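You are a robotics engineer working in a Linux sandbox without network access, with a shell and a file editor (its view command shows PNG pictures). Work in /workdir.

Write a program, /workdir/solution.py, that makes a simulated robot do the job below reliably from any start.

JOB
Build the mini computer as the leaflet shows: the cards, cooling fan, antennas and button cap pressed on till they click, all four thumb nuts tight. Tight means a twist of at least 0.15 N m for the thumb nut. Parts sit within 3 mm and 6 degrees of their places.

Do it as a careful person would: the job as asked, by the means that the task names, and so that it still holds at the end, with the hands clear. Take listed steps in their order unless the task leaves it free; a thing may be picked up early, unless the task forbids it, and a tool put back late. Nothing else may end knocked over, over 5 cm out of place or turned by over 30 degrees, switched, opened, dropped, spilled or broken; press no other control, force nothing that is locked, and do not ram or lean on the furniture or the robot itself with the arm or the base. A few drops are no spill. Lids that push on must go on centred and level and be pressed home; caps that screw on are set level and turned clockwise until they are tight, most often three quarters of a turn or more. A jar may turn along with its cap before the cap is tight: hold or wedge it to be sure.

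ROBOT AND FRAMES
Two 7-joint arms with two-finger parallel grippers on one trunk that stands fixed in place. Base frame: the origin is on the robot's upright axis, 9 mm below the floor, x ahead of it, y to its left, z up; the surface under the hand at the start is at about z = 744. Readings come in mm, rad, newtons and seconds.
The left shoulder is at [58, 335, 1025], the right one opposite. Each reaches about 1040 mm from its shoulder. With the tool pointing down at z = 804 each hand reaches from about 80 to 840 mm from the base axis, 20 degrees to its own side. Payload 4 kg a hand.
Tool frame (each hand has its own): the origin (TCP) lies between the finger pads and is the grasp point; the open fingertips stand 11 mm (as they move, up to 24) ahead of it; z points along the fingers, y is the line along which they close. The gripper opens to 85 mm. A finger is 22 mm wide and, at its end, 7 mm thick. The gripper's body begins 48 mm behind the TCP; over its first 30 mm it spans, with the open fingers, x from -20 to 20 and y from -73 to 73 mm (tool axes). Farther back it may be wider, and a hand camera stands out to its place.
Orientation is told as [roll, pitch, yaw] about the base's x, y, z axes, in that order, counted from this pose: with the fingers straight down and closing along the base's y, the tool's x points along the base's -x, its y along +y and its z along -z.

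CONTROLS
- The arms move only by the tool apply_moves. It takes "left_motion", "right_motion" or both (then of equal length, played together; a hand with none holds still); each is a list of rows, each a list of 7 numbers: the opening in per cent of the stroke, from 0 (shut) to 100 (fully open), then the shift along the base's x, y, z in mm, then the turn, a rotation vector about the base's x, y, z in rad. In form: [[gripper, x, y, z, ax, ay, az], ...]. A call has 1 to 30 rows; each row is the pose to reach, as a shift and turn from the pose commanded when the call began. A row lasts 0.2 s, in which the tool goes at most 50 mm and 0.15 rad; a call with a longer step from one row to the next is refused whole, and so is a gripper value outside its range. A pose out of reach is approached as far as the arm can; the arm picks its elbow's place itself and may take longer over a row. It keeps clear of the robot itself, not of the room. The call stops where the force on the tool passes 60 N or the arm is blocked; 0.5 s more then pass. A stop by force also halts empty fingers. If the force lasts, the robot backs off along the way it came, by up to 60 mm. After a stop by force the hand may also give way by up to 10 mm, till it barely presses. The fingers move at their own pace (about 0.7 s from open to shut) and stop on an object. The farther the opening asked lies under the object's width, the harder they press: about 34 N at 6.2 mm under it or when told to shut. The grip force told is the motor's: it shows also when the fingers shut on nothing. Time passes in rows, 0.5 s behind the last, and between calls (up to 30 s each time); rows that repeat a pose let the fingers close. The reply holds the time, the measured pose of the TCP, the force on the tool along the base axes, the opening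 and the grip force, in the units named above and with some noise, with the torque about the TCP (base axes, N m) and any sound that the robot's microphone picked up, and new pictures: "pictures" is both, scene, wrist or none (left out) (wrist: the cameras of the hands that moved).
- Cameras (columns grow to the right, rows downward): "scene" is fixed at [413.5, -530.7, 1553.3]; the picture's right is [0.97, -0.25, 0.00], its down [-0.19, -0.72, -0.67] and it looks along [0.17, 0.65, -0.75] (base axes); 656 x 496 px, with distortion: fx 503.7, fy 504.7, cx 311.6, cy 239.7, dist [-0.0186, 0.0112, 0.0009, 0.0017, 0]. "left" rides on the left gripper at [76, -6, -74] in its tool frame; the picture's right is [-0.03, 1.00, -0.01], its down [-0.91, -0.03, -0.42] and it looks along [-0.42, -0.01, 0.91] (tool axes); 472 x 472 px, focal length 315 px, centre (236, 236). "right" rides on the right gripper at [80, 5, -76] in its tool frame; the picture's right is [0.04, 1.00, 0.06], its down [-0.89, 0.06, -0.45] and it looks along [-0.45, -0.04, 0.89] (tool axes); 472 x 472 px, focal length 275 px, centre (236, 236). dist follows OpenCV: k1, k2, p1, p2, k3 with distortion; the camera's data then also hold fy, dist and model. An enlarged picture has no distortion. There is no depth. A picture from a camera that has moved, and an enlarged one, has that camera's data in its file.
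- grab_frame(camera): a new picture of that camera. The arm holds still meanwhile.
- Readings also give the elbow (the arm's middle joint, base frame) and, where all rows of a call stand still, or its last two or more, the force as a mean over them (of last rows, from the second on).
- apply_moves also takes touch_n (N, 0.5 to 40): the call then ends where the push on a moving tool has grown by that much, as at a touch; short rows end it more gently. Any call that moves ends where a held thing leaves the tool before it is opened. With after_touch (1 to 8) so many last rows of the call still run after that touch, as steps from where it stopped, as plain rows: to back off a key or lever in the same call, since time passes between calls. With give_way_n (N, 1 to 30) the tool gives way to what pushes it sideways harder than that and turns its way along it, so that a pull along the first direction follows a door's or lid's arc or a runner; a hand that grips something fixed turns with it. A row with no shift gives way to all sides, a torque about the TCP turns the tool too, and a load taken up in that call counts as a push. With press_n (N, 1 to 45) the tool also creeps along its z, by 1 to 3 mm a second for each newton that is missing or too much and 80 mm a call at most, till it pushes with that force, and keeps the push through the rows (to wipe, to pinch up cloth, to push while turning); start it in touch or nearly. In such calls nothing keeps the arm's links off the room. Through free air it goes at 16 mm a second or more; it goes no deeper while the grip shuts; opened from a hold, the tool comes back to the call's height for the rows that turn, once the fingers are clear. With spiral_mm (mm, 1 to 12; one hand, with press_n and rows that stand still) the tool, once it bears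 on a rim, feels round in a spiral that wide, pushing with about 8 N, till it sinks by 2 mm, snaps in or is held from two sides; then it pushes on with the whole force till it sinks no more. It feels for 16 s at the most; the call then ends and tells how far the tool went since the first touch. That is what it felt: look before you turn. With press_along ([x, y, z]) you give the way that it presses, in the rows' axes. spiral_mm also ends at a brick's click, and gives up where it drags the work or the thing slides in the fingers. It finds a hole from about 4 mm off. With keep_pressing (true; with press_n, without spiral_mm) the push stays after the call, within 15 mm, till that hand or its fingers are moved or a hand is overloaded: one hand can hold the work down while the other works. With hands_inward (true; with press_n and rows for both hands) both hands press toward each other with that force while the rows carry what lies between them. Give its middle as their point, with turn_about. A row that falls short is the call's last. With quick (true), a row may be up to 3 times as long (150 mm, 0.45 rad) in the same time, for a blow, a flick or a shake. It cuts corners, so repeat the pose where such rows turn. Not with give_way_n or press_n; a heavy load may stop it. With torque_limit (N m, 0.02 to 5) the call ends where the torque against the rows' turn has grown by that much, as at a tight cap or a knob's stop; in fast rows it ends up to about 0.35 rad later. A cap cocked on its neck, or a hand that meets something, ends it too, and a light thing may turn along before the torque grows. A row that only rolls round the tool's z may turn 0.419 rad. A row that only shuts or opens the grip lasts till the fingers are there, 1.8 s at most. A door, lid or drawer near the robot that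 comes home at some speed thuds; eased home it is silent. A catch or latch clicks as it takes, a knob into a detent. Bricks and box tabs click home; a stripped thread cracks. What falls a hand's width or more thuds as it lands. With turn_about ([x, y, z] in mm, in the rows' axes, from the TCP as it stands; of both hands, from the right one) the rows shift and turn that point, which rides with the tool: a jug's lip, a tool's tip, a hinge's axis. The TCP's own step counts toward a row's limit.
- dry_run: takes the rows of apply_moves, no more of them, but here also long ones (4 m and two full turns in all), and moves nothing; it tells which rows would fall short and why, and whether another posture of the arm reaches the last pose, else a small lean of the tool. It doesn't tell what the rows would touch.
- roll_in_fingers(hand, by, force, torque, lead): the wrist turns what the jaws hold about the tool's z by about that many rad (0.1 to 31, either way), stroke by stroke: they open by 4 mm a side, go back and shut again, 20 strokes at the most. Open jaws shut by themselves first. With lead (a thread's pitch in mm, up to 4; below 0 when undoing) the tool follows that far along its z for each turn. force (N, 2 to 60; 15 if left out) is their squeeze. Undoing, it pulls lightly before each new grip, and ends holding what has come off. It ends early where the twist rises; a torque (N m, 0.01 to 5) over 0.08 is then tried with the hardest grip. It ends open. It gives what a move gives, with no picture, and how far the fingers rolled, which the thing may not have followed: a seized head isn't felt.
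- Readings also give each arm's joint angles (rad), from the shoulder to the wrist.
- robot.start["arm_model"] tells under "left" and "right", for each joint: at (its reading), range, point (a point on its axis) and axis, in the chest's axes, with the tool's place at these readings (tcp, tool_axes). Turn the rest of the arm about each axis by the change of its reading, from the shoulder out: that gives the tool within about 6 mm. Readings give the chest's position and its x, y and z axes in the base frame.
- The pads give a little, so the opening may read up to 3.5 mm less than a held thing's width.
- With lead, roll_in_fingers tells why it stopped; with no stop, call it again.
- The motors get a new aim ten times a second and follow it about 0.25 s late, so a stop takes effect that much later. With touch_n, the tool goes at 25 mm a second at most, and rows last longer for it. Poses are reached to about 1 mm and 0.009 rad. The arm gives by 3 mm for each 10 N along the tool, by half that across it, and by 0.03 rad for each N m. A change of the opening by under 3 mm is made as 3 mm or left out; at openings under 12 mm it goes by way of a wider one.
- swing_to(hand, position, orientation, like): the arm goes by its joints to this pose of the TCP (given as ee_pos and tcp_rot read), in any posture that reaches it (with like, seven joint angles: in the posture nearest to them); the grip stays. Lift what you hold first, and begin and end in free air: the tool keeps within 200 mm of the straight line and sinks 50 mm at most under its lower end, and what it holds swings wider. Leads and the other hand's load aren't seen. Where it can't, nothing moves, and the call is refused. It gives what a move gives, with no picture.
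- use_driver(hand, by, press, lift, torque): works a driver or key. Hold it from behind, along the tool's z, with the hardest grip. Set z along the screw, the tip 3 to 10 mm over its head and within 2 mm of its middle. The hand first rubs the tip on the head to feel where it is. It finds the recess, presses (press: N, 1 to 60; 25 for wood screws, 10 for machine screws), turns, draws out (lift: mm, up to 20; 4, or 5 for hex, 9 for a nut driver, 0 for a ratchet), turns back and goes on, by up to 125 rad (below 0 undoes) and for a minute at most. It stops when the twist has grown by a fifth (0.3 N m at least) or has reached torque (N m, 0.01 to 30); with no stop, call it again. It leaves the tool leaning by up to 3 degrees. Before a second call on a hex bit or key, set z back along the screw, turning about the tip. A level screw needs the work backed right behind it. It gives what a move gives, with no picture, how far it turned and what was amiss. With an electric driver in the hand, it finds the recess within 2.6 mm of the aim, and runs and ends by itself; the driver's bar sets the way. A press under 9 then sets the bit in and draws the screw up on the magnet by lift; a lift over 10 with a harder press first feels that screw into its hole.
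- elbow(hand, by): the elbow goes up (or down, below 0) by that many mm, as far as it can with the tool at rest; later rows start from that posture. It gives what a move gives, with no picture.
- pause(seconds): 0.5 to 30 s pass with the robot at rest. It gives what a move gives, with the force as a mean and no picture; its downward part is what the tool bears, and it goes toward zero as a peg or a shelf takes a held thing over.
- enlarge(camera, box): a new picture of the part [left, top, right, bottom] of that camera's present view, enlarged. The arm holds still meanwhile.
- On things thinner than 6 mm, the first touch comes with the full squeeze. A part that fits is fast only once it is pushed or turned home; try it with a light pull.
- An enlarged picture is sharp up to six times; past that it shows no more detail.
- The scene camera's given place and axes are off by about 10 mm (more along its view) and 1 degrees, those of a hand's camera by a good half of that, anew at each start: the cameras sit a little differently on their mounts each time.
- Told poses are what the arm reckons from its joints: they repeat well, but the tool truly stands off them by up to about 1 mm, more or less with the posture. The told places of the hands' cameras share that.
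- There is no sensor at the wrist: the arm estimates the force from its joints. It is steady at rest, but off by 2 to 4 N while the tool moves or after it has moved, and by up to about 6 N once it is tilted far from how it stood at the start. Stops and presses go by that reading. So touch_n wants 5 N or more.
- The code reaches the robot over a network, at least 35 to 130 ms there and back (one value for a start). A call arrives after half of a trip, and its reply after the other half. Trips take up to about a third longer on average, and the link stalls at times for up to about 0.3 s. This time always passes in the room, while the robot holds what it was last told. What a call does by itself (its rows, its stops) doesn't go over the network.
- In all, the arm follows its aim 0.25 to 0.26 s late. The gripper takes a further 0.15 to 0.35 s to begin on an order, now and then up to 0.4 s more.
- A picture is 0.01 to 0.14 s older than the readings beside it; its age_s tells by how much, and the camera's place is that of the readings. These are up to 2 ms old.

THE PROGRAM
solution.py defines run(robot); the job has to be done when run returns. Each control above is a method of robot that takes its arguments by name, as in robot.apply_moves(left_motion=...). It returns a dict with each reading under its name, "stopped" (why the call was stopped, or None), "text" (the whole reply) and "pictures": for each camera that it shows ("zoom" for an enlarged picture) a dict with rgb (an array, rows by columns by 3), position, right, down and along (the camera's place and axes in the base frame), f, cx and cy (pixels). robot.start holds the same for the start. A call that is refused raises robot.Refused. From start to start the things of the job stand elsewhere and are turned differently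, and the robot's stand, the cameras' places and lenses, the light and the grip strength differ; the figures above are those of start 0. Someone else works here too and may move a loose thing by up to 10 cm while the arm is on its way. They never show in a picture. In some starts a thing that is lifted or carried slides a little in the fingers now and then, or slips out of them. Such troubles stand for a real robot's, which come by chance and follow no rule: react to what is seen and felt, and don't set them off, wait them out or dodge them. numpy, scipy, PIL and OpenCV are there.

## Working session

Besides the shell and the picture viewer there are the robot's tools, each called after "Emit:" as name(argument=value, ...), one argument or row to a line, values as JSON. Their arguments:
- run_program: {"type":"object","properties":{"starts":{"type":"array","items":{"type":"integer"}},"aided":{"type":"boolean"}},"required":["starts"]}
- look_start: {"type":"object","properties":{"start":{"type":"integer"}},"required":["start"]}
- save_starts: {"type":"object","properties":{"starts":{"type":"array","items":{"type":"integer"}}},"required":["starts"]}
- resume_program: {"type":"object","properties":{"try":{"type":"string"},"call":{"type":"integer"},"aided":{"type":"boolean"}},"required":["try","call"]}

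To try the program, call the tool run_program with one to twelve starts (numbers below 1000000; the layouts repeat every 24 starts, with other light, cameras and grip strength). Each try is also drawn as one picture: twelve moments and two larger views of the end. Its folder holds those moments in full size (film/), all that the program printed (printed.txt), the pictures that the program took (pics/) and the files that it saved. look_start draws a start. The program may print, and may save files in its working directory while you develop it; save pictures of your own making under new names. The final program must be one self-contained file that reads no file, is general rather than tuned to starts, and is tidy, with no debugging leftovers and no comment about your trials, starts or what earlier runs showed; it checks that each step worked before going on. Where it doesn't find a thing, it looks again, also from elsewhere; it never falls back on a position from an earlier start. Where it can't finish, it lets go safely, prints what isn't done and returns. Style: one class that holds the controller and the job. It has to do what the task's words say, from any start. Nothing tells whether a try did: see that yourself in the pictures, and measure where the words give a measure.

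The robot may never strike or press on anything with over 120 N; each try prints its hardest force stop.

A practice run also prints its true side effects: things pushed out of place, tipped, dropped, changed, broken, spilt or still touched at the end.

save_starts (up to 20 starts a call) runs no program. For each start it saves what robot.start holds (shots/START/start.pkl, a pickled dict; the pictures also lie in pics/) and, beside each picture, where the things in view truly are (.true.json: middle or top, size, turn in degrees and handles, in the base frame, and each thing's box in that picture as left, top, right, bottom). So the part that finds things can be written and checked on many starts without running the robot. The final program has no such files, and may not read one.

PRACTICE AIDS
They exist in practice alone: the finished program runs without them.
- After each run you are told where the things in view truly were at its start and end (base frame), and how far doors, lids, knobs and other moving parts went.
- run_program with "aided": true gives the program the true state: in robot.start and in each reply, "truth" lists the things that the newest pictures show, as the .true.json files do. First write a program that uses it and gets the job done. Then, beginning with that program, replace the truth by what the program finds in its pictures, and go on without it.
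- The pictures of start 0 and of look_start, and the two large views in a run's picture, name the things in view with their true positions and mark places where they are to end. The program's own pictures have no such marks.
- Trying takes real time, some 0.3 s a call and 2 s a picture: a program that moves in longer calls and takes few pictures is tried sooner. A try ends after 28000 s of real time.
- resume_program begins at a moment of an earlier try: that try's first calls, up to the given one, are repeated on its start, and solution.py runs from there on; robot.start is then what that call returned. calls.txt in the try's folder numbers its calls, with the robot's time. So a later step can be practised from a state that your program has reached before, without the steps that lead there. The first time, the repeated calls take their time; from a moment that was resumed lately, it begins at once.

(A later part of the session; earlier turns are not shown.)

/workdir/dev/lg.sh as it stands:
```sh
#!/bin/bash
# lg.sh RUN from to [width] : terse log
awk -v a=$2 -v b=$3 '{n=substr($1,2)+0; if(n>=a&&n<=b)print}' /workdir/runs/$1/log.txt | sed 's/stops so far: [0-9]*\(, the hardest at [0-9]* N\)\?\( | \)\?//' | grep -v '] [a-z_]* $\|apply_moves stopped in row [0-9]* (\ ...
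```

Emit:
run_program(
  starts=[1,7,9,10,16,17,18,19,20,21,22,23],
  aided=true,
)

```text
start 1: the program ran to its end; ended at 1530 s after 764 calls; force stops 0; side effects: none; picture: runs/026_start1/film.png
truly, at the start (base frame, mm): base plate middle [578.0, -164.0, 768.0], turned 83.0 degrees; main board middle [521.0, 57.0, 739.0], turned -116.0 degrees; processor middle [634.0, -494.0, 747.0], turned 75.0 degrees; heat sink middle [1015.0, 65.0, 742.0], turned 107.0 degrees; top plate middle [746.0, 51.0, 738.0], turned -71.0 degrees; spacer middle [492.0, -542.0, 751.0], turned 97.0 degrees; spacer middle [567.0, -538.0, 751.0], turned 152.0 degrees; spacer middle [494.0, -353.0, 751.0], turned -178.0 degrees; spacer middle [744.0, -252.0, 751.0], turned 138.0 degrees; memory stick middle [702.0, -332.0, 752.0], turned -87.0 degrees; memory stick middle [704.0, -367.0, 752.0], turned -87.0 degrees; storage card middle [706.0, -402.0, 752.0], turned -87.0 degrees; network card middle [631.0, -370.0, 752.0], turned -87.0 degrees; cooling fan middle [788.0, 248.0, 735.0], turned -102.0 degrees; thumb nut middle [705.0, -237.0, 735.0], turned -4.0 degrees; thumb nut middle [794.0, -593.0, 735.0], turned 11.0 degrees
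truly, at the end (base frame, mm): base plate middle [573.0, -166.0, 768.0], turned 82.0 degrees; main board middle [573.0, -166.0, 756.0], turned -98.0 degrees; top plate middle [573.0, -165.0, 800.0], turned -98.0 degrees; spacer middle [618.0, -242.0, 770.0], turned 172.0 degrees; thumb nut middle [527.0, -89.0, 805.0], turned -70.0 degrees; thumb nut middle [509.0, -228.0, 805.0], turned -26.0 degrees; thumb nut middle [638.0, -104.0, 805.0], turned 65.0 degrees; thumb nut middle [619.0, -243.0, 805.0], turned -116.0 degrees; antenna middle [620.0, -205.0, 832.0], turned -53.0 degrees; antenna middle [629.0, -140.0, 832.0], turned 117.0 degrees; button cap middle [540.0, -199.0, 800.0], turned -135.0 degrees; purple patch lead middle [378.0, -857.0, 734.0]
Setback: dropped.
Setback: the fingers missed the memory stick.
Setback: the fingers missed the memory stick.
Setback: the fingers missed the memory stick.
Setback: the fingers met something beside the memory stick.
Setback: neither hand can take the memory stick.
Setback: neither hand can take the heat sink.
Setback: the arm falls short.
The computer is built.

start 7: the program ran to its end; ended at 1642 s after 860 calls; force stops 0; side effects: none; picture: runs/026_start7/film.png
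truly, at the start (base frame, mm): base plate middle [470.0, 228.0, 783.0], turned -55.0 degrees; main board middle [907.0, 324.0, 754.0], turned 155.0 degrees; processor middle [679.0, -203.0, 762.0], turned -105.0 degrees; heat sink middle [650.0, 594.0, 757.0], turned -93.0 degrees; top plate middle [708.0, 284.0, 753.0], turned -100.0 degrees; spacer middle [557.0, -50.0, 766.0], turned 167.0 degrees; spacer middle [769.0, -311.0, 766.0], turned 32.0 degrees; spacer middle [512.0, -52.0, 766.0], turned -74.0 degrees; spacer middle [552.0, -140.0, 766.0], turned 90.0 degrees; memory stick middle [737.0, -39.0, 767.0], turned 95.0 degrees; memory stick middle [740.0, -75.0, 767.0], turned -85.0 degrees; storage card middle [743.0, -111.0, 767.0], turned -85.0 degrees; network card middle [658.0, -93.0, 767.0], turned 82.0 degrees; cooling fan middle [692.0, -332.0, 750.0], turned -151.0 degrees; thumb nut middle [610.0, 11.0, 750.0], turned 82.0 degrees; thumb nut middle [421.0, 376.0, 750.0], turned -1.0 degrees
truly, at the end (base frame, mm): base plate middle [469.0, 224.0, 783.0], turned -58.0 degrees; main board middle [468.0, 224.0, 771.0], turned -58.0 degrees; top plate middle [468.0, 224.0, 816.0], turned -58.0 degrees; spacer middle [479.0, 314.0, 785.0], turned 164.0 degrees; spacer middle [459.0, 134.0, 785.0], turned 31.0 degrees; spacer middle [554.0, 194.0, 785.0], turned -71.0 degrees; spacer middle [383.0, 254.0, 785.0], turned 94.0 degrees; memory stick middle [499.0, 174.0, 778.0], turned -57.0 degrees; network card middle [421.0, 207.0, 778.0], turned 122.0 degrees; thumb nut middle [479.0, 314.0, 821.0], turned 26.0 degrees; thumb nut middle [554.0, 194.0, 821.0], turned -49.0 degrees; thumb nut middle [459.0, 134.0, 821.0], turned 12.0 degrees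; thumb nut middle [383.0, 254.0, 821.0], turned 8.0 degrees; antenna middle [531.0, 224.0, 849.0], turned 65.0 degrees; antenna middle [496.0, 281.0, 849.0], turned 136.0 degrees; button cap middle [464.0, 176.0, 816.0], turned -111.0 degrees
Setback: dropped.
Setback: stopped in row 15 (left hand): the held thing left the tool; the commanded pose is now the measured one.
Setback: the network card has slipped out.
Setback: the fingers missed the network card.
Setback: the fingers met something beside the network card.
Setback: stopped in row 4 (left hand): the held thing left the tool; the commanded pose is now the measured one.
Setback: stopped in row 5 (left hand): the held thing left the tool; the commanded pose is now the measured one.
The computer is built.

start 9: the program ran to its end; ended at 1268 s after 695 calls; force stops 0; side effects: none; picture: runs/026_start9/film.png
truly, at the start (base frame, mm): base plate middle [605.0, -54.0, 778.0], turned -73.0 degrees; main board middle [369.0, 98.0, 749.0], turned -4.0 degrees; processor middle [688.0, -327.0, 757.0], turned -82.0 degrees; heat sink middle [636.0, 225.0, 751.0], turned 134.0 degrees; top plate middle [865.0, 216.0, 748.0], turned -175.0 degrees; spacer middle [751.0, -78.0, 761.0], turned -27.0 degrees; spacer middle [507.0, -320.0, 761.0], turned 135.0 degrees; spacer middle [829.0, -75.0, 761.0], turned -127.0 degrees; spacer middle [547.0, -304.0, 761.0], turned 116.0 degrees; memory stick middle [727.0, -151.0, 762.0], turned -78.0 degrees; memory stick middle [735.0, -186.0, 762.0], turned -78.0 degrees; storage card middle [742.0, -220.0, 762.0], turned -78.0 degrees; network card middle [663.0, -201.0, 762.0], turned -78.0 degrees; cooling fan middle [452.0, -76.0,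 745.0], turned 173.0 degrees; thumb nut middle [481.0, 33.0, 745.0], turned -174.0 degrees; thumb nut middle [544.0, -210.0, 745.0], turned 106.0 degrees
truly, at the end (base frame, mm): base plate middle [604.0, -55.0, 778.0], turned -74.0 degrees; main board middle [604.0, -55.0, 766.0], turned 106.0 degrees; top plate middle [603.0, -55.0, 811.0], turned 106.0 degrees; spacer middle [678.0, -107.0, 780.0], turned -11.0 degrees; thumb nut middle [570.0, -139.0, 817.0], turned 114.0 degrees; thumb nut middle [678.0, -107.0, 817.0], turned 35.0 degrees; thumb nut middle [639.0, 28.0, 817.0], turned -16.0 degrees; thumb nut middle [531.0, -3.0, 817.0], turned -131.0 degrees; antenna middle [543.0, -37.0, 843.0], turned -32.0 degrees; antenna middle [561.0, -102.0, 843.0], turned -24.0 degrees; button cap middle [620.0, -10.0, 811.0], turned 50.0 degrees
Setback: dropped.
Setback: dropped.
The computer is built.

start 10: the program ran to its end; ended at 1736 s after 921 calls; force stops 0; side effects: none; picture: runs/026_start10/film.png
truly, at the start (base frame, mm): base plate middle [613.0, -71.0, 777.0], turned 18.0 degrees; main board middle [401.0, 46.0, 748.0], turned -42.0 degrees; processor middle [598.0, -358.0, 756.0], turned -112.0 degrees; heat sink middle [719.0, 273.0, 751.0], turned 150.0 degrees; top plate middle [860.0, 208.0, 747.0], turned -82.0 degrees; spacer middle [779.0, -429.0, 760.0], turned 155.0 degrees; spacer middle [591.0, -296.0, 768.0], turned -93.0 degrees; spacer middle [772.0, -132.0, 760.0], turned -29.0 degrees; spacer middle [531.0, -405.0, 760.0], turned -26.0 degrees; memory stick middle [698.0, -215.0, 761.0], turned -102.0 degrees; memory stick middle [691.0, -250.0, 761.0], turned -102.0 degrees; storage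 card middle [684.0, -285.0, 761.0], turned -102.0 degrees; network card middle [618.0, -235.0, 761.0], turned -102.0 degrees; cooling fan middle [674.0, 171.0, 744.0], turned -95.0 degrees; thumb nut middle [475.0, 341.0, 744.0], turned -153.0 degrees; thumb nut middle [805.0, -164.0, 744.0], turned -168.0 degrees
truly, at the end (base frame, mm): base plate middle [607.0, -69.0, 777.0], turned 19.0 degrees; main board middle [607.0, -69.0, 765.0], turned 19.0 degrees; processor middle [626.0, 32.0, 740.0], turned 80.0 degrees; top plate middle [607.0, -70.0, 811.0], turned 19.0 degrees; spacer middle [559.0, -147.0, 779.0], turned 174.0 degrees; spacer middle [521.0, -40.0, 779.0], turned -103.0 degrees; storage card middle [548.0, -89.0, 772.0], turned -161.0 degrees; thumb nut middle [656.0, 8.0, 817.0], turned 145.0 degrees; thumb nut middle [521.0, -39.0, 817.0], turned 149.0 degrees; thumb nut middle [559.0, -146.0, 817.0], turned 29.0 degrees; antenna middle [621.0, -8.0, 843.0], turned -47.0 degrees; button cap middle [653.0, -85.0, 811.0], turned 54.0 degrees; purple patch lead middle [373.0, -705.0, 741.0]; purple plug middle [458.0, -704.0, 744.0], turned -104.0 degrees; purple plug middle [440.0, -751.0, 744.0], turned -104.0 degrees
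Setback: dropped.
Setback: the processor isn't where it was.
Setback: stopped in row 6 (right hand): the held thing left the tool; the commanded pose is now the measured one.
Setback: the fingers met something beside the processor.
Setback: the fingers met something beside the processor.
Setback: the fingers met something beside the processor.
Setback: the fingers met something beside the processor.
Setback: the fingers met something beside the processor.
GIVE UP processor
Setback: the memory stick has slipped out.
Setback: dropped.
Setback: stopped in row 4 (left hand): the held thing left the tool; the commanded pose is now the measured one.
Setback: stopped in row 15 (left hand): the held thing left the tool; the commanded pose is now the measured one.
The computer is built.

start 16: the program ran to its end; ended at 2402 s after 838 calls; force stops 0; side effects: mc drive is still touched; picture: runs/026_start16/film.png
truly, at the start (base frame, mm): base plate middle [464.0, 11.0, 778.0], turned -29.0 degrees; main board middle [612.0, 268.0, 746.0], turned -93.0 degrees; processor middle [629.0, -377.0, 755.0], turned 95.0 degrees; heat sink middle [732.0, 410.0, 749.0], turned -120.0 degrees; top plate middle [826.0, 224.0, 746.0], turned 5.0 degrees; spacer middle [785.0, 85.0, 760.0], turned -141.0 degrees; spacer middle [715.0, 6.0, 760.0], turned -2.0 degrees; spacer middle [542.0, -183.0, 760.0], turned -94.0 degrees; spacer middle [510.0, -387.0, 760.0], turned 147.0 degrees; memory stick middle [707.0, -199.0, 760.0], turned -89.0 degrees; memory stick middle [707.0, -237.0, 760.0], turned -89.0 degrees; storage card middle [708.0, -275.0, 760.0], turned -89.0 degrees; network card middle [627.0, -238.0, 760.0], turned -89.0 degrees; cooling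 fan middle [475.0, 223.0, 742.0], turned -134.0 degrees; thumb nut middle [666.0, -8.0, 742.0], turned 31.0 degrees; thumb nut middle [663.0, -63.0, 742.0], turned -29.0 degrees
truly, at the end (base frame, mm): base plate middle [481.0, 8.0, 778.0], turned -27.0 degrees; main board middle [481.0, 9.0, 765.0], turned -27.0 degrees; processor middle [470.0, 15.0, 760.0], turned 153.0 degrees; heat sink middle [732.0, 410.0, 749.0], turned -120.0 degrees; top plate middle [826.0, 224.0, 746.0], turned 5.0 degrees; spacer middle [785.0, 85.0, 760.0], turned -141.0 degrees; spacer middle [715.0, 6.0, 760.0], turned -2.0 degrees; spacer middle [542.0, -183.0, 760.0], turned -94.0 degrees; spacer middle [510.0, -387.0, 760.0], turned 147.0 degrees; memory stick middle [515.0, -8.0, 773.0], turned -26.0 degrees; memory stick middle [658.0, -142.0, 750.0], turned -88.0 degrees; storage card middle [473.0, 2.0, 884.0], turned -74.0 degrees; network card middle [446.0, -33.0, 773.0], turned 153.0 degrees; cooling fan middle [475.0, 223.0, 742.0], turned -134.0 degrees; thumb nut middle [666.0, -8.0, 742.0], turned 31.0 degrees; thumb nut middle [663.0, -63.0, 742.0], turned -29.0 degrees
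Setback: the processor has slipped out.
Setback: the fingers missed the processor.
Setback: the fingers missed the processor.
Setback: dropped.
Setback: neither hand can take the memory stick.
Setback: neither hand can take the memory stick.
Setback: neither hand can take the memory stick.
Setback: neither hand can take the memory stick.
Setback: neither hand can take the memory stick.
Setback: neither hand can take the memory stick.
Setback: neither hand can take the memory stick.
Setback: neither hand can take the memory stick.
GIVE UP memory stick
Setback: the storage card has slipped out.
Setback: neither hand can take the storage card.
Setback: neither hand can take the storage card.
Setback: neither hand can take the storage card.
Setback: there is no place to set the storage card down.
Setback: there is no place to set the storage card down.
Setback: there is no place to set the storage card down.
Setback: there is no place to set the storage card down.
GIVE UP storage card
Stopped: there is no place to set the storage card down.
Not done: heat sink, cooling fan, spacer, spacer, spacer, spacer, top plate, thumb nut, thumb nut, thumb nut, thumb nut, button cap, antenna, antenna.
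Setback: there is no place to set the storage card down.
Setback: there is no place to set the storage card down.
Setback: there is no place to set the storage card down.
Setback: there is no place to set the storage card down.
Setback: there is no place to set the storage card down.
Setback: there is no place to set the storage card down.
Setback: there is no place to set the storage card down.
Setback: there is no place to set the storage card down.
The hands stay where they are.

start 17: the program ran to its end; ended at 1445 s after 763 calls; force stops 0; side effects: none; picture: runs/026_start17/film.png
truly, at the start (base frame, mm): base plate middle [651.0, -1.0, 769.0], turned -165.0 degrees; main board middle [514.0, 171.0, 740.0], turned 7.0 degrees; processor middle [664.0, -319.0, 748.0], turned -97.0 degrees; heat sink middle [667.0, 162.0, 743.0], turned -92.0 degrees; top plate middle [898.0, 227.0, 740.0], turned -161.0 degrees; spacer middle [608.0, -319.0, 753.0], turned 94.0 degrees; spacer middle [638.0, -101.0, 753.0], turned -27.0 degrees; spacer middle [595.0, -366.0, 753.0], turned -85.0 degrees; spacer middle [720.0, -116.0, 753.0], turned -71.0 degrees; memory stick middle [776.0, -182.0, 753.0], turned -104.0 degrees; memory stick middle [767.0, -216.0, 753.0], turned -104.0 degrees; storage card middle [759.0, -251.0, 753.0], turned -104.0 degrees; network card middle [695.0, -198.0, 753.0], turned -104.0 degrees; cooling fan middle [535.0, -92.0, 736.0], turned -169.0 degrees; thumb nut middle [445.0, -219.0, 736.0], turned -73.0 degrees; thumb nut middle [729.0, 301.0, 736.0], turned 45.0 degrees
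truly, at the end (base frame, mm): base plate middle [590.0, 9.0, 769.0], turned 180.0 degrees; main board middle [590.0, 9.0, 757.0], turned -1.0 degrees; top plate middle [589.0, 8.0, 803.0], turned 0.0 degrees; spacer middle [519.0, -47.0, 772.0], turned -27.0 degrees; spacer middle [663.0, 65.0, 772.0], turned -56.0 degrees; spacer middle [661.0, -48.0, 772.0], turned -69.0 degrees; network card middle [578.0, -40.0, 765.0], turned 179.0 degrees; thumb nut middle [519.0, -47.0, 807.0], turned -139.0 degrees; thumb nut middle [661.0, -48.0, 807.0], turned -37.0 degrees; thumb nut middle [520.0, 66.0, 807.0], turned 139.0 degrees; thumb nut middle [662.0, 65.0, 807.0], turned 26.0 degrees; antenna middle [624.0, 62.0, 835.0], turned -144.0 degrees; antenna middle [556.0, 62.0, 835.0], turned 43.0 degrees; button cap middle [628.0, -21.0, 803.0], turned 106.0 degrees
Setback: dropped.
Setback: the memory stick has slipped out.
Setback: the fingers missed the thumb nut.
Setback: the thumb nut isn't where it was.
The computer is built.

start 18: the program ran to its end; ended at 2784 s after 1202 calls; force stops 0; side effects: none; picture: runs/026_start18/film.png
truly, at the start (base frame, mm): base plate middle [498.0, 68.0, 766.0], turned 164.0 degrees; main board middle [875.0, 337.0, 737.0], turned -17.0 degrees; processor middle [650.0, -285.0, 745.0], turned 72.0 degrees; heat sink middle [546.0, 476.0, 739.0], turned 142.0 degrees; top plate middle [663.0, 332.0, 736.0], turned -10.0 degrees; spacer middle [637.0, -370.0, 749.0], turned 23.0 degrees; spacer middle [898.0, -310.0, 749.0], turned 137.0 degrees; spacer middle [531.0, -89.0, 749.0], turned 177.0 degrees; spacer middle [715.0, -6.0, 749.0], turned 21.0 degrees; memory stick middle [753.0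, -140.0, 749.0], turned -101.0 degrees; memory stick middle [746.0, -175.0, 749.0], turned -101.0 degrees; storage card middle [740.0, -209.0, 749.0], turned -101.0 degrees; network card middle [674.0, -160.0, 749.0], turned -101.0 degrees; cooling fan middle [593.0, -98.0, 733.0], turned -9.0 degrees; thumb nut middle [795.0, -33.0, 733.0], turned -58.0 degrees; thumb nut middle [650.0, 435.0, 733.0], turned -155.0 degrees
truly, at the end (base frame, mm): base plate middle [496.0, 68.0, 766.0], turned 166.0 degrees; main board middle [496.0, 68.0, 754.0], turned 166.0 degrees; top plate middle [495.0, 68.0, 799.0], turned 166.0 degrees; spacer middle [414.0, 32.0, 768.0], turned -166.0 degrees; storage card middle [695.0, -37.0, 742.0], turned -66.0 degrees; thumb nut middle [442.0, 141.0, 804.0], turned -96.0 degrees; thumb nut middle [414.0, 31.0, 804.0], turned 133.0 degrees; thumb nut middle [579.0, 106.0, 804.0], turned 27.0 degrees; antenna middle [450.0, 25.0, 832.0], turned -165.0 degrees; antenna middle [515.0, 8.0, 832.0], turned 136.0 degrees; button cap middle [466.0, 106.0, 799.0], turned 60.0 degrees; purple patch lead middle [471.0, -631.0, 730.0]; purple plug middle [523.0, -689.0, 733.0], turned -120.0 degrees; purple plug middle [553.0, -658.0, 733.0], turned -122.0 degrees; yellow patch lead middle [651.0, -663.0, 730.0]
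Setback: there is no clear way for the hand.
Setback: the processor has slipped out.
Setback: neither hand can take the processor.
Setback: neither hand can take the processor.
Setback: neither hand can take the processor.
Setback: dropped.
Setback: dropped.
Setback: the storage card can't be found.
Setback: the storage card can't be found.
Setback: the storage card can't be found.
Setback: the storage card can't be found.
Setback: the storage card can't be found.
Setback: the storage card can't be found.
Setback: the storage card can't be found.
GIVE UP storage card
Setback: the fingers missed the heat sink.
Setback: the heat sink isn't where it was.
Setback: stopped in row 18 (left hand): the held thing left the tool; the commanded pose is now the measured one.
The computer is built.

start 19: the program ran to its end; ended at 1387 s after 720 calls; force stops 0; side effects: none; picture: runs/026_start19/film.png
truly, at the start (base frame, mm): base plate middle [432.0, 51.0, 774.0], turned -49.0 degrees; main board middle [772.0, 332.0, 744.0], turned -89.0 degrees; processor middle [587.0, -241.0, 752.0], turned 86.0 degrees; heat sink middle [596.0, 110.0, 747.0], turned -91.0 degrees; top plate middle [480.0, 386.0, 744.0], turned -153.0 degrees; spacer middle [593.0, 238.0, 757.0], turned -108.0 degrees; spacer middle [583.0, -170.0, 764.0], turned -51.0 degrees; spacer middle [765.0, -135.0, 757.0], turned -82.0 degrees; spacer middle [827.0, -260.0, 757.0], turned 148.0 degrees; memory stick middle [667.0, -87.0, 757.0], turned -93.0 degrees; memory stick middle [665.0, -122.0, 757.0], turned -93.0 degrees; storage card middle [663.0, -158.0, 757.0], turned -93.0 degrees; network card middle [591.0, -118.0, 757.0], turned -93.0 degrees; cooling fan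 middle [877.0, 392.0, 740.0], turned -86.0 degrees; thumb nut middle [643.0, 186.0, 740.0], turned 71.0 degrees; thumb nut middle [360.0, -151.0, 740.0], turned -45.0 degrees
truly, at the end (base frame, mm): base plate middle [429.0, 52.0, 774.0], turned -48.0 degrees; top plate middle [428.0, 52.0, 807.0], turned -48.0 degrees; thumb nut middle [424.0, 143.0, 812.0], turned 23.0 degrees; thumb nut middle [519.0, 37.0, 812.0], turned -81.0 degrees; thumb nut middle [434.0, -39.0, 812.0], turned -38.0 degrees; thumb nut middle [340.0, 67.0, 812.0], turned 23.0 degrees; antenna middle [491.0, 62.0, 840.0], turned -67.0 degrees; antenna middle [446.0, 113.0, 840.0], turned -5.0 degrees; button cap middle [432.0, 4.0, 807.0], turned -64.0 degrees; purple patch lead middle [420.0, -621.0, 738.0]; purple plug middle [472.0, -561.0, 741.0], turned -57.0 degrees; purple plug middle [493.0, -583.0, 741.0], turned -48.0 degrees
Setback: dropped.
Setback: dropped.
Setback: the network card doesn't go into its seat.
The computer is built.

start 20: the program ran to its end; ended at 771 s after 334 calls; force stops 0; side effects: mc memory1 is still touched; picture: runs/026_start20/film.png
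truly, at the start (base frame, mm): base plate middle [544.0, 11.0, 764.0], turned -177.0 degrees; main board middle [504.0, 315.0, 735.0], turned -169.0 degrees; processor middle [715.0, -246.0, 743.0], turned 89.0 degrees; heat sink middle [676.0, 216.0, 738.0], turned -9.0 degrees; top plate middle [857.0, 400.0, 735.0], turned 97.0 degrees; spacer middle [714.0, -178.0, 755.0], turned -165.0 degrees; spacer middle [537.0, -99.0, 747.0], turned 147.0 degrees; spacer middle [500.0, -116.0, 747.0], turned -30.0 degrees; spacer middle [659.0, -263.0, 747.0], turned -130.0 degrees; memory stick middle [804.0, -102.0, 748.0], turned -97.0 degrees; memory stick middle [800.0, -137.0, 748.0], turned -97.0 degrees; storage card middle [795.0, -171.0, 748.0], turned -97.0 degrees; network card middle [728.0, -127.0, 748.0], turned -97.0 degrees; cooling fan middle [506.0, 497.0, 731.0], turned 0.0 degrees; thumb nut middle [559.0, 125.0, 731.0], turned -73.0 degrees; thumb nut middle [616.0, -142.0, 731.0], turned 110.0 degrees
truly, at the end (base frame, mm): base plate middle [545.0, 10.0, 764.0], turned -177.0 degrees; main board middle [544.0, 9.0, 752.0], turned -177.0 degrees; processor middle [556.0, 10.0, 748.0], turned 92.0 degrees; heat sink middle [676.0, 216.0, 738.0], turned -9.0 degrees; spacer middle [714.0, -178.0, 755.0], turned -165.0 degrees; spacer middle [537.0, -99.0, 747.0], turned 147.0 degrees; spacer middle [500.0, -116.0, 747.0], turned -30.0 degrees; memory stick middle [509.0, 8.0, 759.0], turned 3.0 degrees; memory stick middle [500.0, -13.0, 883.0], turned -91.0 degrees; storage card middle [795.0, -170.0, 748.0], turned -97.0 degrees; network card middle [727.0, -127.0, 748.0], turned -97.0 degrees; thumb nut middle [559.0, 125.0, 731.0], turned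 -73.0 degrees; thumb nut middle [616.0, -142.0, 731.0], turned 110.0 degrees; thumb nut middle [745.0, -440.0, 731.0], turned -54.0 degrees; antenna middle [786.0, -307.0, 771.0], turned -127.0 degrees; antenna middle [733.0, -308.0, 771.0], turned 133.0 degrees
Setback: dropped.
Setback: the memory stick isn't where it was.
Setback: stopped in row 16 (left hand): the arm was blocked (upper arm on something outside); the commanded pose is now the measured one.
Setback: stopped in row 16 (left hand): the arm was blocked (upper arm on something outside); the commanded pose is now the measured one.
Setback: the memory stick has slipped out.
Setback: there is no place to set the memory stick down.
Setback: there is no place to set the memory stick down.
Setback: there is no place to set the memory stick down.
Setback: there is no place to set the memory stick down.
GIVE UP memory stick
Stopped: there is no place to set the memory stick down.
Not done: network card, storage card, heat sink, cooling fan, spacer, spacer, spacer, spacer, top plate, thumb nut, thumb nut, thumb nut, thumb nut, button cap, antenna, antenna.
Setback: there is no place to set the memory stick down.
Setback: there is no place to set the memory stick down.
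Setback: there is no place to set the memory stick down.
Setback: there is no place to set the memory stick down.
Setback: there is no place to set the memory stick down.
Setback: there is no place to set the memory stick down.
Setback: there is no place to set the memory stick down.
Setback: there is no place to set the memory stick down.
The hands stay where they are.

start 21: the program ran to its end; ended at 1638 s after 814 calls; force stops 0; side effects: none; picture: runs/026_start21/film.png
truly, at the start (base frame, mm): base plate middle [702.0, -68.0, 779.0], turned -25.0 degrees; main board middle [778.0, 105.0, 750.0], turned -39.0 degrees; processor middle [636.0, -370.0, 758.0], turned 62.0 degrees; heat sink middle [522.0, 343.0, 753.0], turned -62.0 degrees; top plate middle [489.0, 183.0, 750.0], turned 82.0 degrees; spacer middle [576.0, -212.0, 763.0], turned -63.0 degrees; spacer middle [626.0, -228.0, 763.0], turned -141.0 degrees; spacer middle [829.0, -61.0, 763.0], turned 69.0 degrees; spacer middle [515.0, -184.0, 763.0], turned -132.0 degrees; memory stick middle [767.0, -249.0, 763.0], turned -113.0 degrees; memory stick middle [754.0, -282.0, 763.0], turned -113.0 degrees; storage card middle [740.0, -314.0, 763.0], turned -113.0 degrees; network card middle [686.0, -253.0, 763.0], turned -113.0 degrees; cooling fan middle [515.0, -340.0, 747.0], turned 98.0 degrees; thumb nut middle [419.0, -335.0, 747.0], turned 126.0 degrees; thumb nut middle [930.0, 311.0, 747.0], turned 134.0 degrees
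truly, at the end (base frame, mm): base plate middle [616.0, -74.0, 779.0], turned -73.0 degrees; main board middle [616.0, -74.0, 767.0], turned -73.0 degrees; top plate middle [615.0, -74.0, 812.0], turned -73.0 degrees; spacer middle [649.0, 9.0, 782.0], turned -28.0 degrees; spacer middle [543.0, -23.0, 782.0], turned -154.0 degrees; spacer middle [583.0, -157.0, 782.0], turned 58.0 degrees; spacer middle [690.0, -125.0, 782.0], turned -144.0 degrees; thumb nut middle [690.0, -125.0, 817.0], turned 55.0 degrees; thumb nut middle [583.0, -157.0, 817.0], turned 78.0 degrees; thumb nut middle [542.0, -23.0, 817.0], turned 49.0 degrees; thumb nut middle [650.0, 9.0, 817.0], turned -59.0 degrees; antenna middle [657.0, -27.0, 844.0], turned -41.0 degrees; antenna middle [676.0, -90.0, 844.0], turned -17.0 degrees; button cap middle [599.0, -118.0, 812.0], turned -90.0 degrees; purple patch lead middle [330.0, -679.0, 744.0]; purple plug middle [416.0, -671.0, 747.0], turned -99.0 degrees
Setback: dropped.
Setback: the network card doesn't go into its seat.
Setback: the storage card has slipped out.
Setback: stopped in row 22 (left hand): the held thing left the tool; the commanded pose is now the measured one.
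The computer is built.

start 22: the program ran to its end; ended at 1544 s after 813 calls; force stops 0; side effects: none; picture: runs/026_start22/film.png
truly, at the start (base frame, mm): base plate middle [605.0, 17.0, 764.0], turned -99.0 degrees; main board middle [354.0, 173.0, 735.0], turned 21.0 degrees; processor middle [572.0, -366.0, 743.0], turned -76.0 degrees; heat sink middle [456.0, 17.0, 738.0], turned 89.0 degrees; top plate middle [844.0, 286.0, 735.0], turned 99.0 degrees; spacer middle [741.0, -204.0, 748.0], turned 25.0 degrees; spacer middle [427.0, -249.0, 748.0], turned 35.0 degrees; spacer middle [654.0, -154.0, 748.0], turned -1.0 degrees; spacer middle [616.0, -309.0, 755.0], turned -155.0 degrees; memory stick middle [645.0, -210.0, 748.0], turned -89.0 degrees; memory stick middle [646.0, -245.0, 748.0], turned -89.0 degrees; storage card middle [646.0, -279.0, 748.0], turned -89.0 degrees; network card middle [573.0, -245.0, 748.0], turned -89.0 degrees; cooling fan middle [657.0, 284.0, 732.0], turned 47.0 degrees; thumb nut middle [448.0, -140.0, 732.0], turned -170.0 degrees; thumb nut middle [447.0, -67.0, 732.0], turned -62.0 degrees
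truly, at the end (base frame, mm): base plate middle [578.0, 21.0, 764.0], turned -91.0 degrees; top plate middle [577.0, 20.0, 797.0], turned 89.0 degrees; memory stick middle [338.0, 229.0, 728.0], turned 38.0 degrees; thumb nut middle [632.0, -49.0, 801.0], turned 131.0 degrees; thumb nut middle [521.0, -47.0, 801.0], turned -122.0 degrees; thumb nut middle [635.0, 90.0, 801.0], turned 78.0 degrees; thumb nut middle [524.0, 92.0, 801.0], turned 113.0 degrees; antenna middle [525.0, 55.0, 829.0], turned 155.0 degrees; antenna middle [524.0, -11.0, 829.0], turned -4.0 degrees; button cap middle [606.0, 57.0, 797.0], turned 103.0 degrees; purple patch lead middle [441.0, -727.0, 729.0]
Setback: there is no clear way for the hand.
Setback: dropped.
Setback: dropped.
Setback: there is no clear way for the hand.
Setback: there is no clear way for the hand.
Setback: there is no clear way for the hand.
Setback: stopped in row 21 (right hand): the held thing left the tool; the commanded pose is now the measured one.
Setback: the fingers missed the memory stick.
Setback: the fingers met something beside the memory stick.
Setback: neither hand can take the memory stick.
Setback: there is no clear way for the hand.
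GIVE UP memory stick
Setback: the spacer doesn't go into its seat.
Setback: the computer isn't where it was.
The computer is built.

start 23: the program ran to its end; ended at 1399 s after 732 calls; force stops 0; side effects: none; picture: runs/026_start23/film.png
truly, at the start (base frame, mm): base plate middle [671.0, 28.0, 782.0], turned -96.0 degrees; main board middle [975.0, 233.0, 753.0], turned 170.0 degrees; processor middle [628.0, -326.0, 761.0], turned 84.0 degrees; heat sink middle [505.0, 145.0, 756.0], turned -110.0 degrees; top plate middle [497.0, 384.0, 753.0], turned -142.0 degrees; spacer middle [434.0, -315.0, 766.0], turned -173.0 degrees; spacer middle [418.0, -352.0, 766.0], turned -107.0 degrees; spacer middle [522.0, 10.0, 766.0], turned -70.0 degrees; spacer middle [551.0, -46.0, 766.0], turned -119.0 degrees; memory stick middle [740.0, -193.0, 766.0], turned -105.0 degrees; memory stick middle [731.0, -227.0, 766.0], turned -105.0 degrees; storage card middle [721.0, -260.0, 766.0], turned -105.0 degrees; network card middle [661.0, -207.0, 766.0], turned -105.0 degrees; cooling fan middle [536.0, -118.0, 750.0], turned 167.0 degrees; thumb nut middle [841.0, -7.0, 750.0], turned 161.0 degrees; thumb nut middle [513.0, -243.0, 750.0], turned -17.0 degrees
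truly, at the end (base frame, mm): base plate middle [604.0, 66.0, 782.0], turned -126.0 degrees; main board middle [603.0, 66.0, 770.0], turned -126.0 degrees; top plate middle [603.0, 66.0, 815.0], turned -126.0 degrees; spacer middle [518.0, 42.0, 785.0], turned -178.0 degrees; spacer middle [600.0, 155.0, 785.0], turned -76.0 degrees; spacer middle [690.0, 90.0, 785.0], turned -123.0 degrees; thumb nut middle [518.0, 42.0, 820.0], turned 96.0 degrees; thumb nut middle [608.0, -23.0, 820.0], turned -77.0 degrees; thumb nut middle [689.0, 90.0, 820.0], turned 21.0 degrees; thumb nut middle [599.0, 155.0, 820.0], turned 18.0 degrees; antenna middle [626.0, 8.0, 847.0], turned 55.0 degrees; antenna middle [665.0, 61.0, 847.0], turned 124.0 degrees; button cap middle [558.0, 52.0, 815.0], turned -22.0 degrees; purple plug middle [383.0, -685.0, 751.0], turned -49.0 degrees; purple patch lead middle [342.0, -760.0, 747.0]; purple plug middle [437.0, -775.0, 751.0], turned -97.0 degrees
Setback: the memory stick has slipped out.
Setback: dropped.
Setback: the top plate doesn't go into its seat.
The computer is built.
```

```bash
cd /workdir; for s in 1 7 9 10 16 17 18 19 20 21 22 23; do echo "== $s: $(grep 'TROUBLE\|DROP\|GIVE\|SWUNG\|short of\|SLID' runs/026_start$s/log.txt | sed 's/ v[0-9]*\]/]/; s/TROUBLE //; s/the //g; s/stopped in row [0-9]* //' | cut -c1-34 | uniq -f1 | tr '\n' '|' | cut -c1-1000)"; done
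```

```text
== 1: [117] DROP memory stick [ 654.  -2|[119] dropped|[164] fingers missed memory stick|[193] fingers met something beside|[200] neither hand can take memory|[314] neither hand can take heat s|[374] arm falls short|
== 7: [123] DROP memory stick [583.2  97|[125] dropped|[175] (left hand): held thing left|[246] DROP network card [422.9 209|[249] network card has slipped out|[275] fingers missed network card|[283] fingers met something beside|[377] (left hand): held thing left|[448] SLID 6.86 0.55|
== 9: [118] DROP memory stick [ 665.2 -1|[120] dropped|[219] DROP storage card [ 666.1 -1|[221] dropped|[316] SLID 5.88 0.55|[441] SLID 6.78 0.72|
== 10: [101] DROP processor [ 599.5 -264.|[103] dropped|[140] processor isn't where it was|[206] (right hand): held thing lef|[233] fingers met something beside|[264] GIVE UP processor|[279] DROP memory stick [648.1 -59|[282] memory stick has slipped out|[349] DROP network card [ 617.9 -1|[351] dropped|[595] (left hand): held thing left|[641] SLID 5.7 0.67|[665] (left hand): held thing left|
== 16: [101] DROP processor [452.4  18.9 |[104] processor has slipped out|[131] fingers missed processor|[182] DROP memory stick [ 662.1 -1|[184] dropped|[226] neither hand can take memory|[679] GIVE UP memory stick|[742] DROP storage card [462.5  -0|[745] storage card has slipped out|[765] neither hand can take storag|[837] SLID 2.13 0.62|[837] there is no place to set sto|[838] GIVE UP storage card|[838] there is no place to set sto|
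== 17: [113] DROP processor [606.2 -73.  |[115] dropped|[167] DROP memory stick [630.7  15|[170] memory stick has slipped out|[631] fingers missed thumb nut|[636] thumb nut isn't where it was|
== 18: [83] there is no clear way for han|[101] DROP processor [446.1  65.5 |[104] processor has slipped out|[133] neither hand can take proces|[377] DROP network card [ 634.4 -1|[379] dropped|[448] DROP storage card [613.  -82|[450] dropped|[509] storage card can't be found|[729] GIVE UP storage card|[739] fingers missed heat sink|[744] heat sink isn't where it was|[1038] (left hand): held thing lef|
== 19: [100] DROP processor [ 537.1 -161.|[102] dropped|[152] DROP memory stick [607.3 -81|[154] dropped|[258] network card doesn't go into|
== 20: [121] DROP memory stick [ 712.4 -1|[123] dropped|[180] memory stick isn't where it |[192] (left hand): arm was blocked|[272] DROP memory stick [487.2   7|[275] memory stick has slipped out|[334] there is no place to set mem|[334] GIVE UP memory stick|[334] there is no place to set mem|
== 21: [178] DROP network card [ 625.1 -1|[180] dropped|[252] network card doesn't go into|[279] DROP storage card [599.8 -65|[282] storage card has slipped out|[528] SLID 4.91 0.57|[685] (left hand): held thing left|
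== 22: [68] there is no clear way for han|[105] DROP processor [ 572.3 -248.|[107] dropped|[181] DROP memory stick [624.8 -62|[183] dropped|[230] there is no clear way for ha|[234] (right hand): held thing lef|[260] fingers missed memory stick|[268] fingers met something beside|[275] neither hand can take memory|[296] there is no clear way for ha|[296] GIVE UP memory stick|[434] spacer doesn't go into its s|[461] SLID 10.06 0.18|[473] computer isn't where it was|
== 23: [136] DROP memory stick [588.1  42|[139] memory stick has slipped out|[247] DROP storage card [ 664.3 -1|[249] dropped|[473] top plate doesn't go into it|
```

```bash
cd /workdir && dev/lg.sh 026_start18 72 92; echo; dev/lg.sh 026_start22 60 80; echo; dev/lg.sh 026_start1 305 385; echo; dev/lg.sh 026_start19 238 275;
```

```text
[73 v28] hold main board [0.08 0.27 0.35] -0.07 0.77 w 21.3
[76 v29] hold main board [ 0.09 -0.48 -0.46] 0.03 0.84 w 21.3
[77 v30] work base plate [0.14 0.16] -0.34 0.45 0.84 118
[80 v30] touch [ 0.09 -0.33 -0.65] [-0.9, -1.4, 6.6]
[82 v30] tight way -inf
[83 v30] tight way -inf
[83 v30] TROUBLE there is no clear way for the hand
[84 v30] apply_moves left hand out of reach, approached as far as the arm can: row 4 (row 4: joint 6 at its end (1 is at the shoulder); short by 11.0 mm and 0.017 rad)
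[84 v30] ===== again
[88 v32] seated main board [ 0.22 -0.82 -0.14] 0.0 0.5 0.85 0.04 0.84 0.85
[88 v32] ===== processor
[88 v32] plan right 2 0.08 [ 650.82 -284.06  742.43] 2.83 [0. 0. 0.] 32.54

[61 v25] work base plate [0.17 0.1 ] 0.06 0.59 0.9 513
[61 v25] plan right 2 0.09 [354.46 172.08 726.39] -2.78 [0. 0. 0.] 20.19
[66 v27] look main board [0.24 0.43 0.17] 0.0 0.64 0.98 0.11 0.98 0.98
[67 v27] tight way -inf
[68 v27] tight way -inf
[68 v27] TROUBLE there is no clear way for the hand
[68 v27] ===== again
[68 v27] plan left 2 1.25 [354.7  172.51 726.56] 1.93 [0. 0. 0.] 30.33
[73 v29] look main board [-0.22  0.08 -0.17] 0.0 0.67 0.97 0.22 0.97 0.97
[78 v29] gripped 30.3 30.33 94.2 [ 0.09 -0.36  0.88]
[80 v30] hold main board [ 0.03  0.18 -0.18] 0.27 0.98 w 30.3

[307 v89] ===== heat sink
[307 v89] grasps 0
[307 v89] rake left [1015.53   66.    751.19] [-101.83    1.08    3.18] 2.87 [-0.26 -0.93  0.  ]
[311 v89] fingertips [ 1.02  0.13 -1.7 ] [-0.4, -0.8, 1.4]
[314 v89] TROUBLE neither hand can take the heat sink
[315 v89] ===== again
[322 v92] heat sink [([914, 67, 741], 3, 0.56, 0.95), ([918, 57, 752], 72, 0.28, 0.58), ([920, 76, 761], 65, 0.29, 0.57), ([930, 72, 741], 4, 0.26, 0.51)]
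[329 v95] heat sink [([914, 67, 743], 1, 0.66, 0.91), ([914, 67, 743], 1, 0.66, 0.91), ([914, 67, 743], 1, 0.66, 0.91), ([914, 67, 743], 0, 0.66, 0.91)]
[329 v95] grasps 41
[329 v95] plan left 2 2.14 [913.95  66.83 730.29] -2.84 [ 0.21 -0.72  0.  ] 47.04
[333 v97] look heat sink [ 0.04  0.1  -0.14] 0.0 0.65 0.8 0.43 0.78 0.8
[338 v97] gripped 47.3 47.04 51.4 [-0.39 -0.66 -0.07]
[340 v98] hold heat sink [ 0.76  0.   -0.52] 0.0 0.77 w 47.3
[344 v99] hold heat sink [ 0.17  0.   -0.11] 0.0 0.64 w 47.3
[345 v100] work main board [ 0.69 -0.49] 0.19 0.51 0.92 309
[348 v100] touch [-0.29 -0.36 -0.29] [-0.7, 0, 2.4]
[355 v103] work main board [-0.29 -0.14] 0.02 0.51 0.85 275
[355 v103] seated heat sink [ 0.25 -0.07 -0.  ] 0.0 0.6 0.78 3.61 0.74 0.78
[355 v103] ===== cooling fan
[355 v103] plan left 2 0.35 [788.37 249.23 729.73] 2.93 [-0.03 -0.15  0.  ] 46.85
[359 v105] look cooling fan [-0.41  0.09 -0.25] 0.0 0.52 0.83 0.8 0.8 0.83
[364 v105] gripped 47.3 46.85 51.0 [-0.64 -0.25 -0.04]
[366 v106] hold cooling fan [-0.54 -0.   -0.08] 0.0 0.8 w 47.3
[369 v107] hold cooling fan [ 0.2  -0.    0.23] 0.0 0.77 w 47.3
[370 v108] work main board [-0.23  0.15] 0.07 0.46 0.92 300
[371 v109] mark heat sink [0.4  0.86] 0.29 0.79 108
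[374 v109] TROUBLE the arm falls short
[375 v109] ===== again
[377 v110] hold cooling fan [0.23 0.   0.12] 0.0 0.84 w 47.3
[378 v111] work main board [ 0.32 -0.17] -0.01 0.47 0.91 297
[379 v112] mark heat sink [-0.12  0.47] -0.39 0.75 108
[382 v112] touch [ 0.58 -0.73  2.21] [-2.6, 0, 2.9]
[383 v112] press 22 [ 576.2 -152.5  799. ] [-3.1, 2.8, 20.7]
[384 v112] apply_moves heard: snap
[384 v112] press 35 [ 575.6 -152.4  798. ] [-3.2, 3.1, 33.3]

[239 v74] ===== network card
[239 v74] plan right 2 0.08 [ 590.54 -117.49  742.08] -1.63 [0. 0. 0.] 4.6
[243 v76] look network card [ 0.85  0.08 -0.46] 0.0 0.6 0.76 2.08 0.79 0.76
[248 v76] gripped 4.8 4.6 57.6 [-0.28  0.41  0.03]
[250 v77] hold network card [-0.11 -0.   -0.27] -0.0 0.81 w 4.8
[253 v78] hold network card [0.21 0.   0.47] -0.0 0.5 w 4.8
[254 v79] work main board [-0.44 -0.37] 0.05 0.52 0.94 382
[257 v79] touch [-0.05  0.22  3.76] [-0.6, 0.6, 2.3]
[258 v79] apply_moves the right tool went since the first touch: [1.5, -1.5, 0]
[258 v79] spiral [ 1.75 -1.18  3.56] [0.6, 2.5, 6.7]
[258 v79] TROUBLE the network card doesn't go into its seat
[260 v79] ===== again
[262 v80] hold network card [ 0.05 -0.    0.09] -0.0 0.46 w 4.8
[263 v81] work main board [1.17 0.07] 1.1 0.47 0.94 382
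[266 v81] touch [0.01 0.38 3.61] [-0.2, -1.2, 1.5]
[267 v81] apply_moves the right tool went since the first touch: [-2.7, 4.1, 0]
[267 v81] spiral [-2.69  4.58  3.21] [-5.2, -2.7, 11.4]
[268 v81] press 22 [384.7  30.3 795.2] [-1.2, -1, 21]
[269 v81] apply_moves heard: snap
[269 v81] press 35 [384.7  30.2 794.5] [-1.7, -1.5, 34.5]
[272 v81] ===== storage card
[272 v81] plan right 2 0.07 [ 664.1  -157.36  742.08] 3.08 [0. 0. 0.] 4.6
```

```bash
cd /workdir && dev/lg.sh 026_start23 455 490; echo; dev/lg.sh 026_start22 415 490; echo; dev/lg.sh 026_start21 215 265
```

```text
[458 v145] look top plate [-0.05 -0.14 -0.05] 0.0 0.72 1.0 0.17 1.0 1.0
[463 v145] gripped 48.8 47.04 86.6 [0.29 0.   0.13]
[465 v146] hold top plate [-0.12 -0.06  0.17] 0.07 1.0 w 48.8
[467 v147] hold top plate [ 0.02  0.03 -0.21] -0.07 1.0 w 48.8
[468 v148] work main board [ 0.3  -0.58] -0.11 0.06 0.55 51
[468 v148] work main board [ 4.46 -3.34] -0.26 0.09 0.96 50
[469 v149] mark posts [-0.52  0.77] 0.01 0.67 60
[472 v149] touch [ 0.86 -0.41 14.15] [-0.5, -0.8, -1.5]
[473 v149] apply_moves the left tool went since the first touch: [-0.9, 0.6, -0.8]
[473 v149] spiral [ 0.46 -0.01 13.45] [-3.1, 0.7, 11.4]
[473 v149] TROUBLE the top plate doesn't go into its seat
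[475 v149] ===== again
[477 v150] hold top plate [-0.37 -0.67  0.24] -0.24 1.0 w 48.8
[478 v151] work main board [ 0.01 -0.2 ] -0.01 0.08 0.94 51
[479 v152] mark posts [0.33 1.36] 0.62 0.89 28
[482 v152] touch [ 0.54  0.11 13.7 ] [-0.1, 1.3, -2.4]
[483 v152] apply_moves the left tool went since the first touch: [-5.5, 0.7, -14.4] | stopped in row 7 (left hand): it sank and bears again, or is held from two sides; th
[483 v152] spiral [-4.06  0.31 -0.6 ] [-2.2, 0.7, -1]
[489 v154] seated top plate [-3.25  0.26  0.08] 0.0 0.66 0.99 0.07 0.98 0.99
[489 v154] ===== thumb nut
[489 v154] plan right 2 0.09 [ 513.62 -242.41  743.81] -2.88 [0. 0. 0.] 20.79

[415 v125] work main board [0.17 0.19] 0.08 0.48 0.83 168
[415 v125] seated spacer [ 0.73  0.14 -0.57] 0.0 0.58 0.94 0.06 0.94 0.94
[415 v125] ===== spacer
[415 v125] plan right 2 0.05 [ 615.83 -308.77  733.9 ] 3.14 [0. 0. 0.] 13.14
[419 v127] look spacer [-0.88 -0.08 -0.01] 0.0 0.62 0.91 0.07 0.91 0.91
[424 v127] gripped 12.6 13.14 93.9 [0.75 0.05 0.6 ]
[426 v128] hold spacer [-0.1  -0.    0.08] -0.0 1.0 w 12.6
[428 v129] hold spacer [ 0.26 -0.    0.06] 0.0 0.97 w 12.6
[429 v130] work main board [-0.23 -0.17] -0.01 0.58 0.94 330
[430 v131] mark posts [0.77 0.29] 0.0 1.0 80
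[433 v131] touch [ 0.77  0.34 42.87] [0.2, -0.5, 0.3]
[434 v131] apply_moves the right tool went since the first touch: [-1.9, 0.9, -19.8] | stopped in row 7 (right hand): it sank and bears again, or is held from two sides; 
[434 v131] spiral [-1.23  1.04 23.07] [2.5, -1.2, -0.3]
[434 v131] TROUBLE the spacer doesn't go into its seat
[435 v131] ===== again
[442 v134] spacer [([517, -54, 766], 1, 0.58, 0.82), ([513, 85, 753], 3, 0.46, 0.62), ([563, 43, 772], 89, 0.38, 0.57), ([581, 44, 773], 88, 0.36, 0.59)]
[450 v137] spacer [([517, -53, 752], 0, 0.53, 0.71), ([517, -54, 763], 6, 0.52, 0.66), ([515, -51, 746], 8, 0.48, 0.59), ([518, -56, 752], 8, 0.47, 0.59)]
[450 v137] plan right 2 0.09 [516.77 -53.42 729.98] -2.68 [ 0.  0. -0.] 13.14
[454 v139] look spacer [ 0.01 -0.09  3.71] 0.0 0.57 0.72 0.24 0.73 0.72
[459 v139] gripped 12.6 13.14 94.2 [-0.17 -0.09 -0.2 ]
[461 v140] SLID 10.06 0.18
[461 v140] hold spacer [ 3.53 -2.41  0.55] -16.22 0.6 w 12.6
[463 v141] hold spacer [-0.19  0.    0.14] 0.0 0.55 w 12.6
[464 v142] work main board [0.76 1.65] 4.51 0.11 0.18 282
[464 v142] work main board [-15.02   2.7 ] 10.9 0.23 0.37 283
[473 v145] work main board [1.18 1.41] 4.82 0.11 0.2 1066
[473 v145] work main board [-10.56   2.78] 10.89 0.19 0.38 1075
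[473 v145] work main board [-31.18   2.25] 10.95 0.43 0.89 1057
[473 v145] TROUBLE the computer isn't where it was
[473 v145] ===== again
[477 v146] hold spacer [-0.61  0.   -0.26] 0.0 0.51 w 12.6
[478 v147] work main board [-0.01  0.34] 0.04 0.6 0.92 312
[479 v148] mark posts [-0.75 -1.37] 0.0 0.92 84
[482 v148] touch [-0.05  0.25 43.62] [-0.6, -0.6, -0.2]
[483 v148] apply_moves the right tool went since the first touch: [-2.4, 2.7, -8.1] | stopped in row 7 (right hand): it sank and bears again, or is held from two sides; t
[483 v148] spiral [-2.35  3.15 35.62] [1.1, 0.6, 0.6]
[490 v151] work main board [3.17 3.16] -1.91 0.18 0.77 219
[490 v151] seated spacer [ 0.85 -2.4  -6.18] 0.0 0.6 0.75 5.76 0.8 0.75
[490 v151] ===== spacer
[490 v151] plan right 2 0.14 [ 654.18 -154.26  726.39] -2.88 [0. 0. 0.] 13.14

[217 v68] look network card [ 0.8  -0.01 -0.18] 90.55 0.76 0.89 90.55 0.89 0.38
[222 v68] gripped 41.6 41.66 49.5 [ 0.21 -0.26  0.79]
[224 v69] hold network card [ 0.49  0.   -0.28] -0.0 0.99 w 41.6
[224 v69] hand over [452.     0.   891.19] [8.918755792947227, 43.24632785114697]
[231 v72] shown [0.06 0.7  0.56] [-0.67  0.22 -0.51] 0.62 0.82
[235 v74] look network card [ 0.24 -0.11  0.74] 44.7 0.62 0.83 44.7 0.83 0.21
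[240 v74] gripped 4.8 4.54 45.9 [-0.63  0.16 -0.25]
[243 v75] hold network card [-0.58  0.   -0.35] 0.0 0.77 w 4.8
[247 v76] hold network card [ 0.03  0.   -0.22] 0.0 0.69 w 4.8
[248 v77] work main board [0.05 0.16] 0.02 0.5 0.88 438
[251 v77] touch [ 0.84 -0.07  3.78] [-0.4, -2.1, 1.4]
[252 v77] apply_moves the right tool went since the first touch: [0.2, -2, -0.1]
[252 v77] spiral [ 0.94 -1.87  3.78] [0, -1.5, 7.3]
[252 v77] TROUBLE the network card doesn't go into its seat
[254 v77] ===== again
[256 v78] hold network card [ 0.84 -0.    0.26] 0.0 0.68 w 4.8
[257 v79] work main board [-2.23 -1.62] -0.05 0.15 0.63 432
[257 v79] work main board [-1.57 -3.51] -0.09 0.46 0.9 436
[260 v79] touch [0.47 0.56 5.44] [0.2, -1.3, 0.3]
[261 v79] apply_moves the right tool went since the first touch: [-0.4, 3.5, 0]
[261 v79] spiral [0.67 4.16 2.84] [-3.7, -1, 6.6]
[262 v79] press 22 [574.  -70.8 801.1] [-3.8, -2.5, 21.5]
[263 v79] apply_moves heard: snap
[263 v79] press 35 [574.3 -70.9 800.1] [-4.6, -3.8, 35.2]
```

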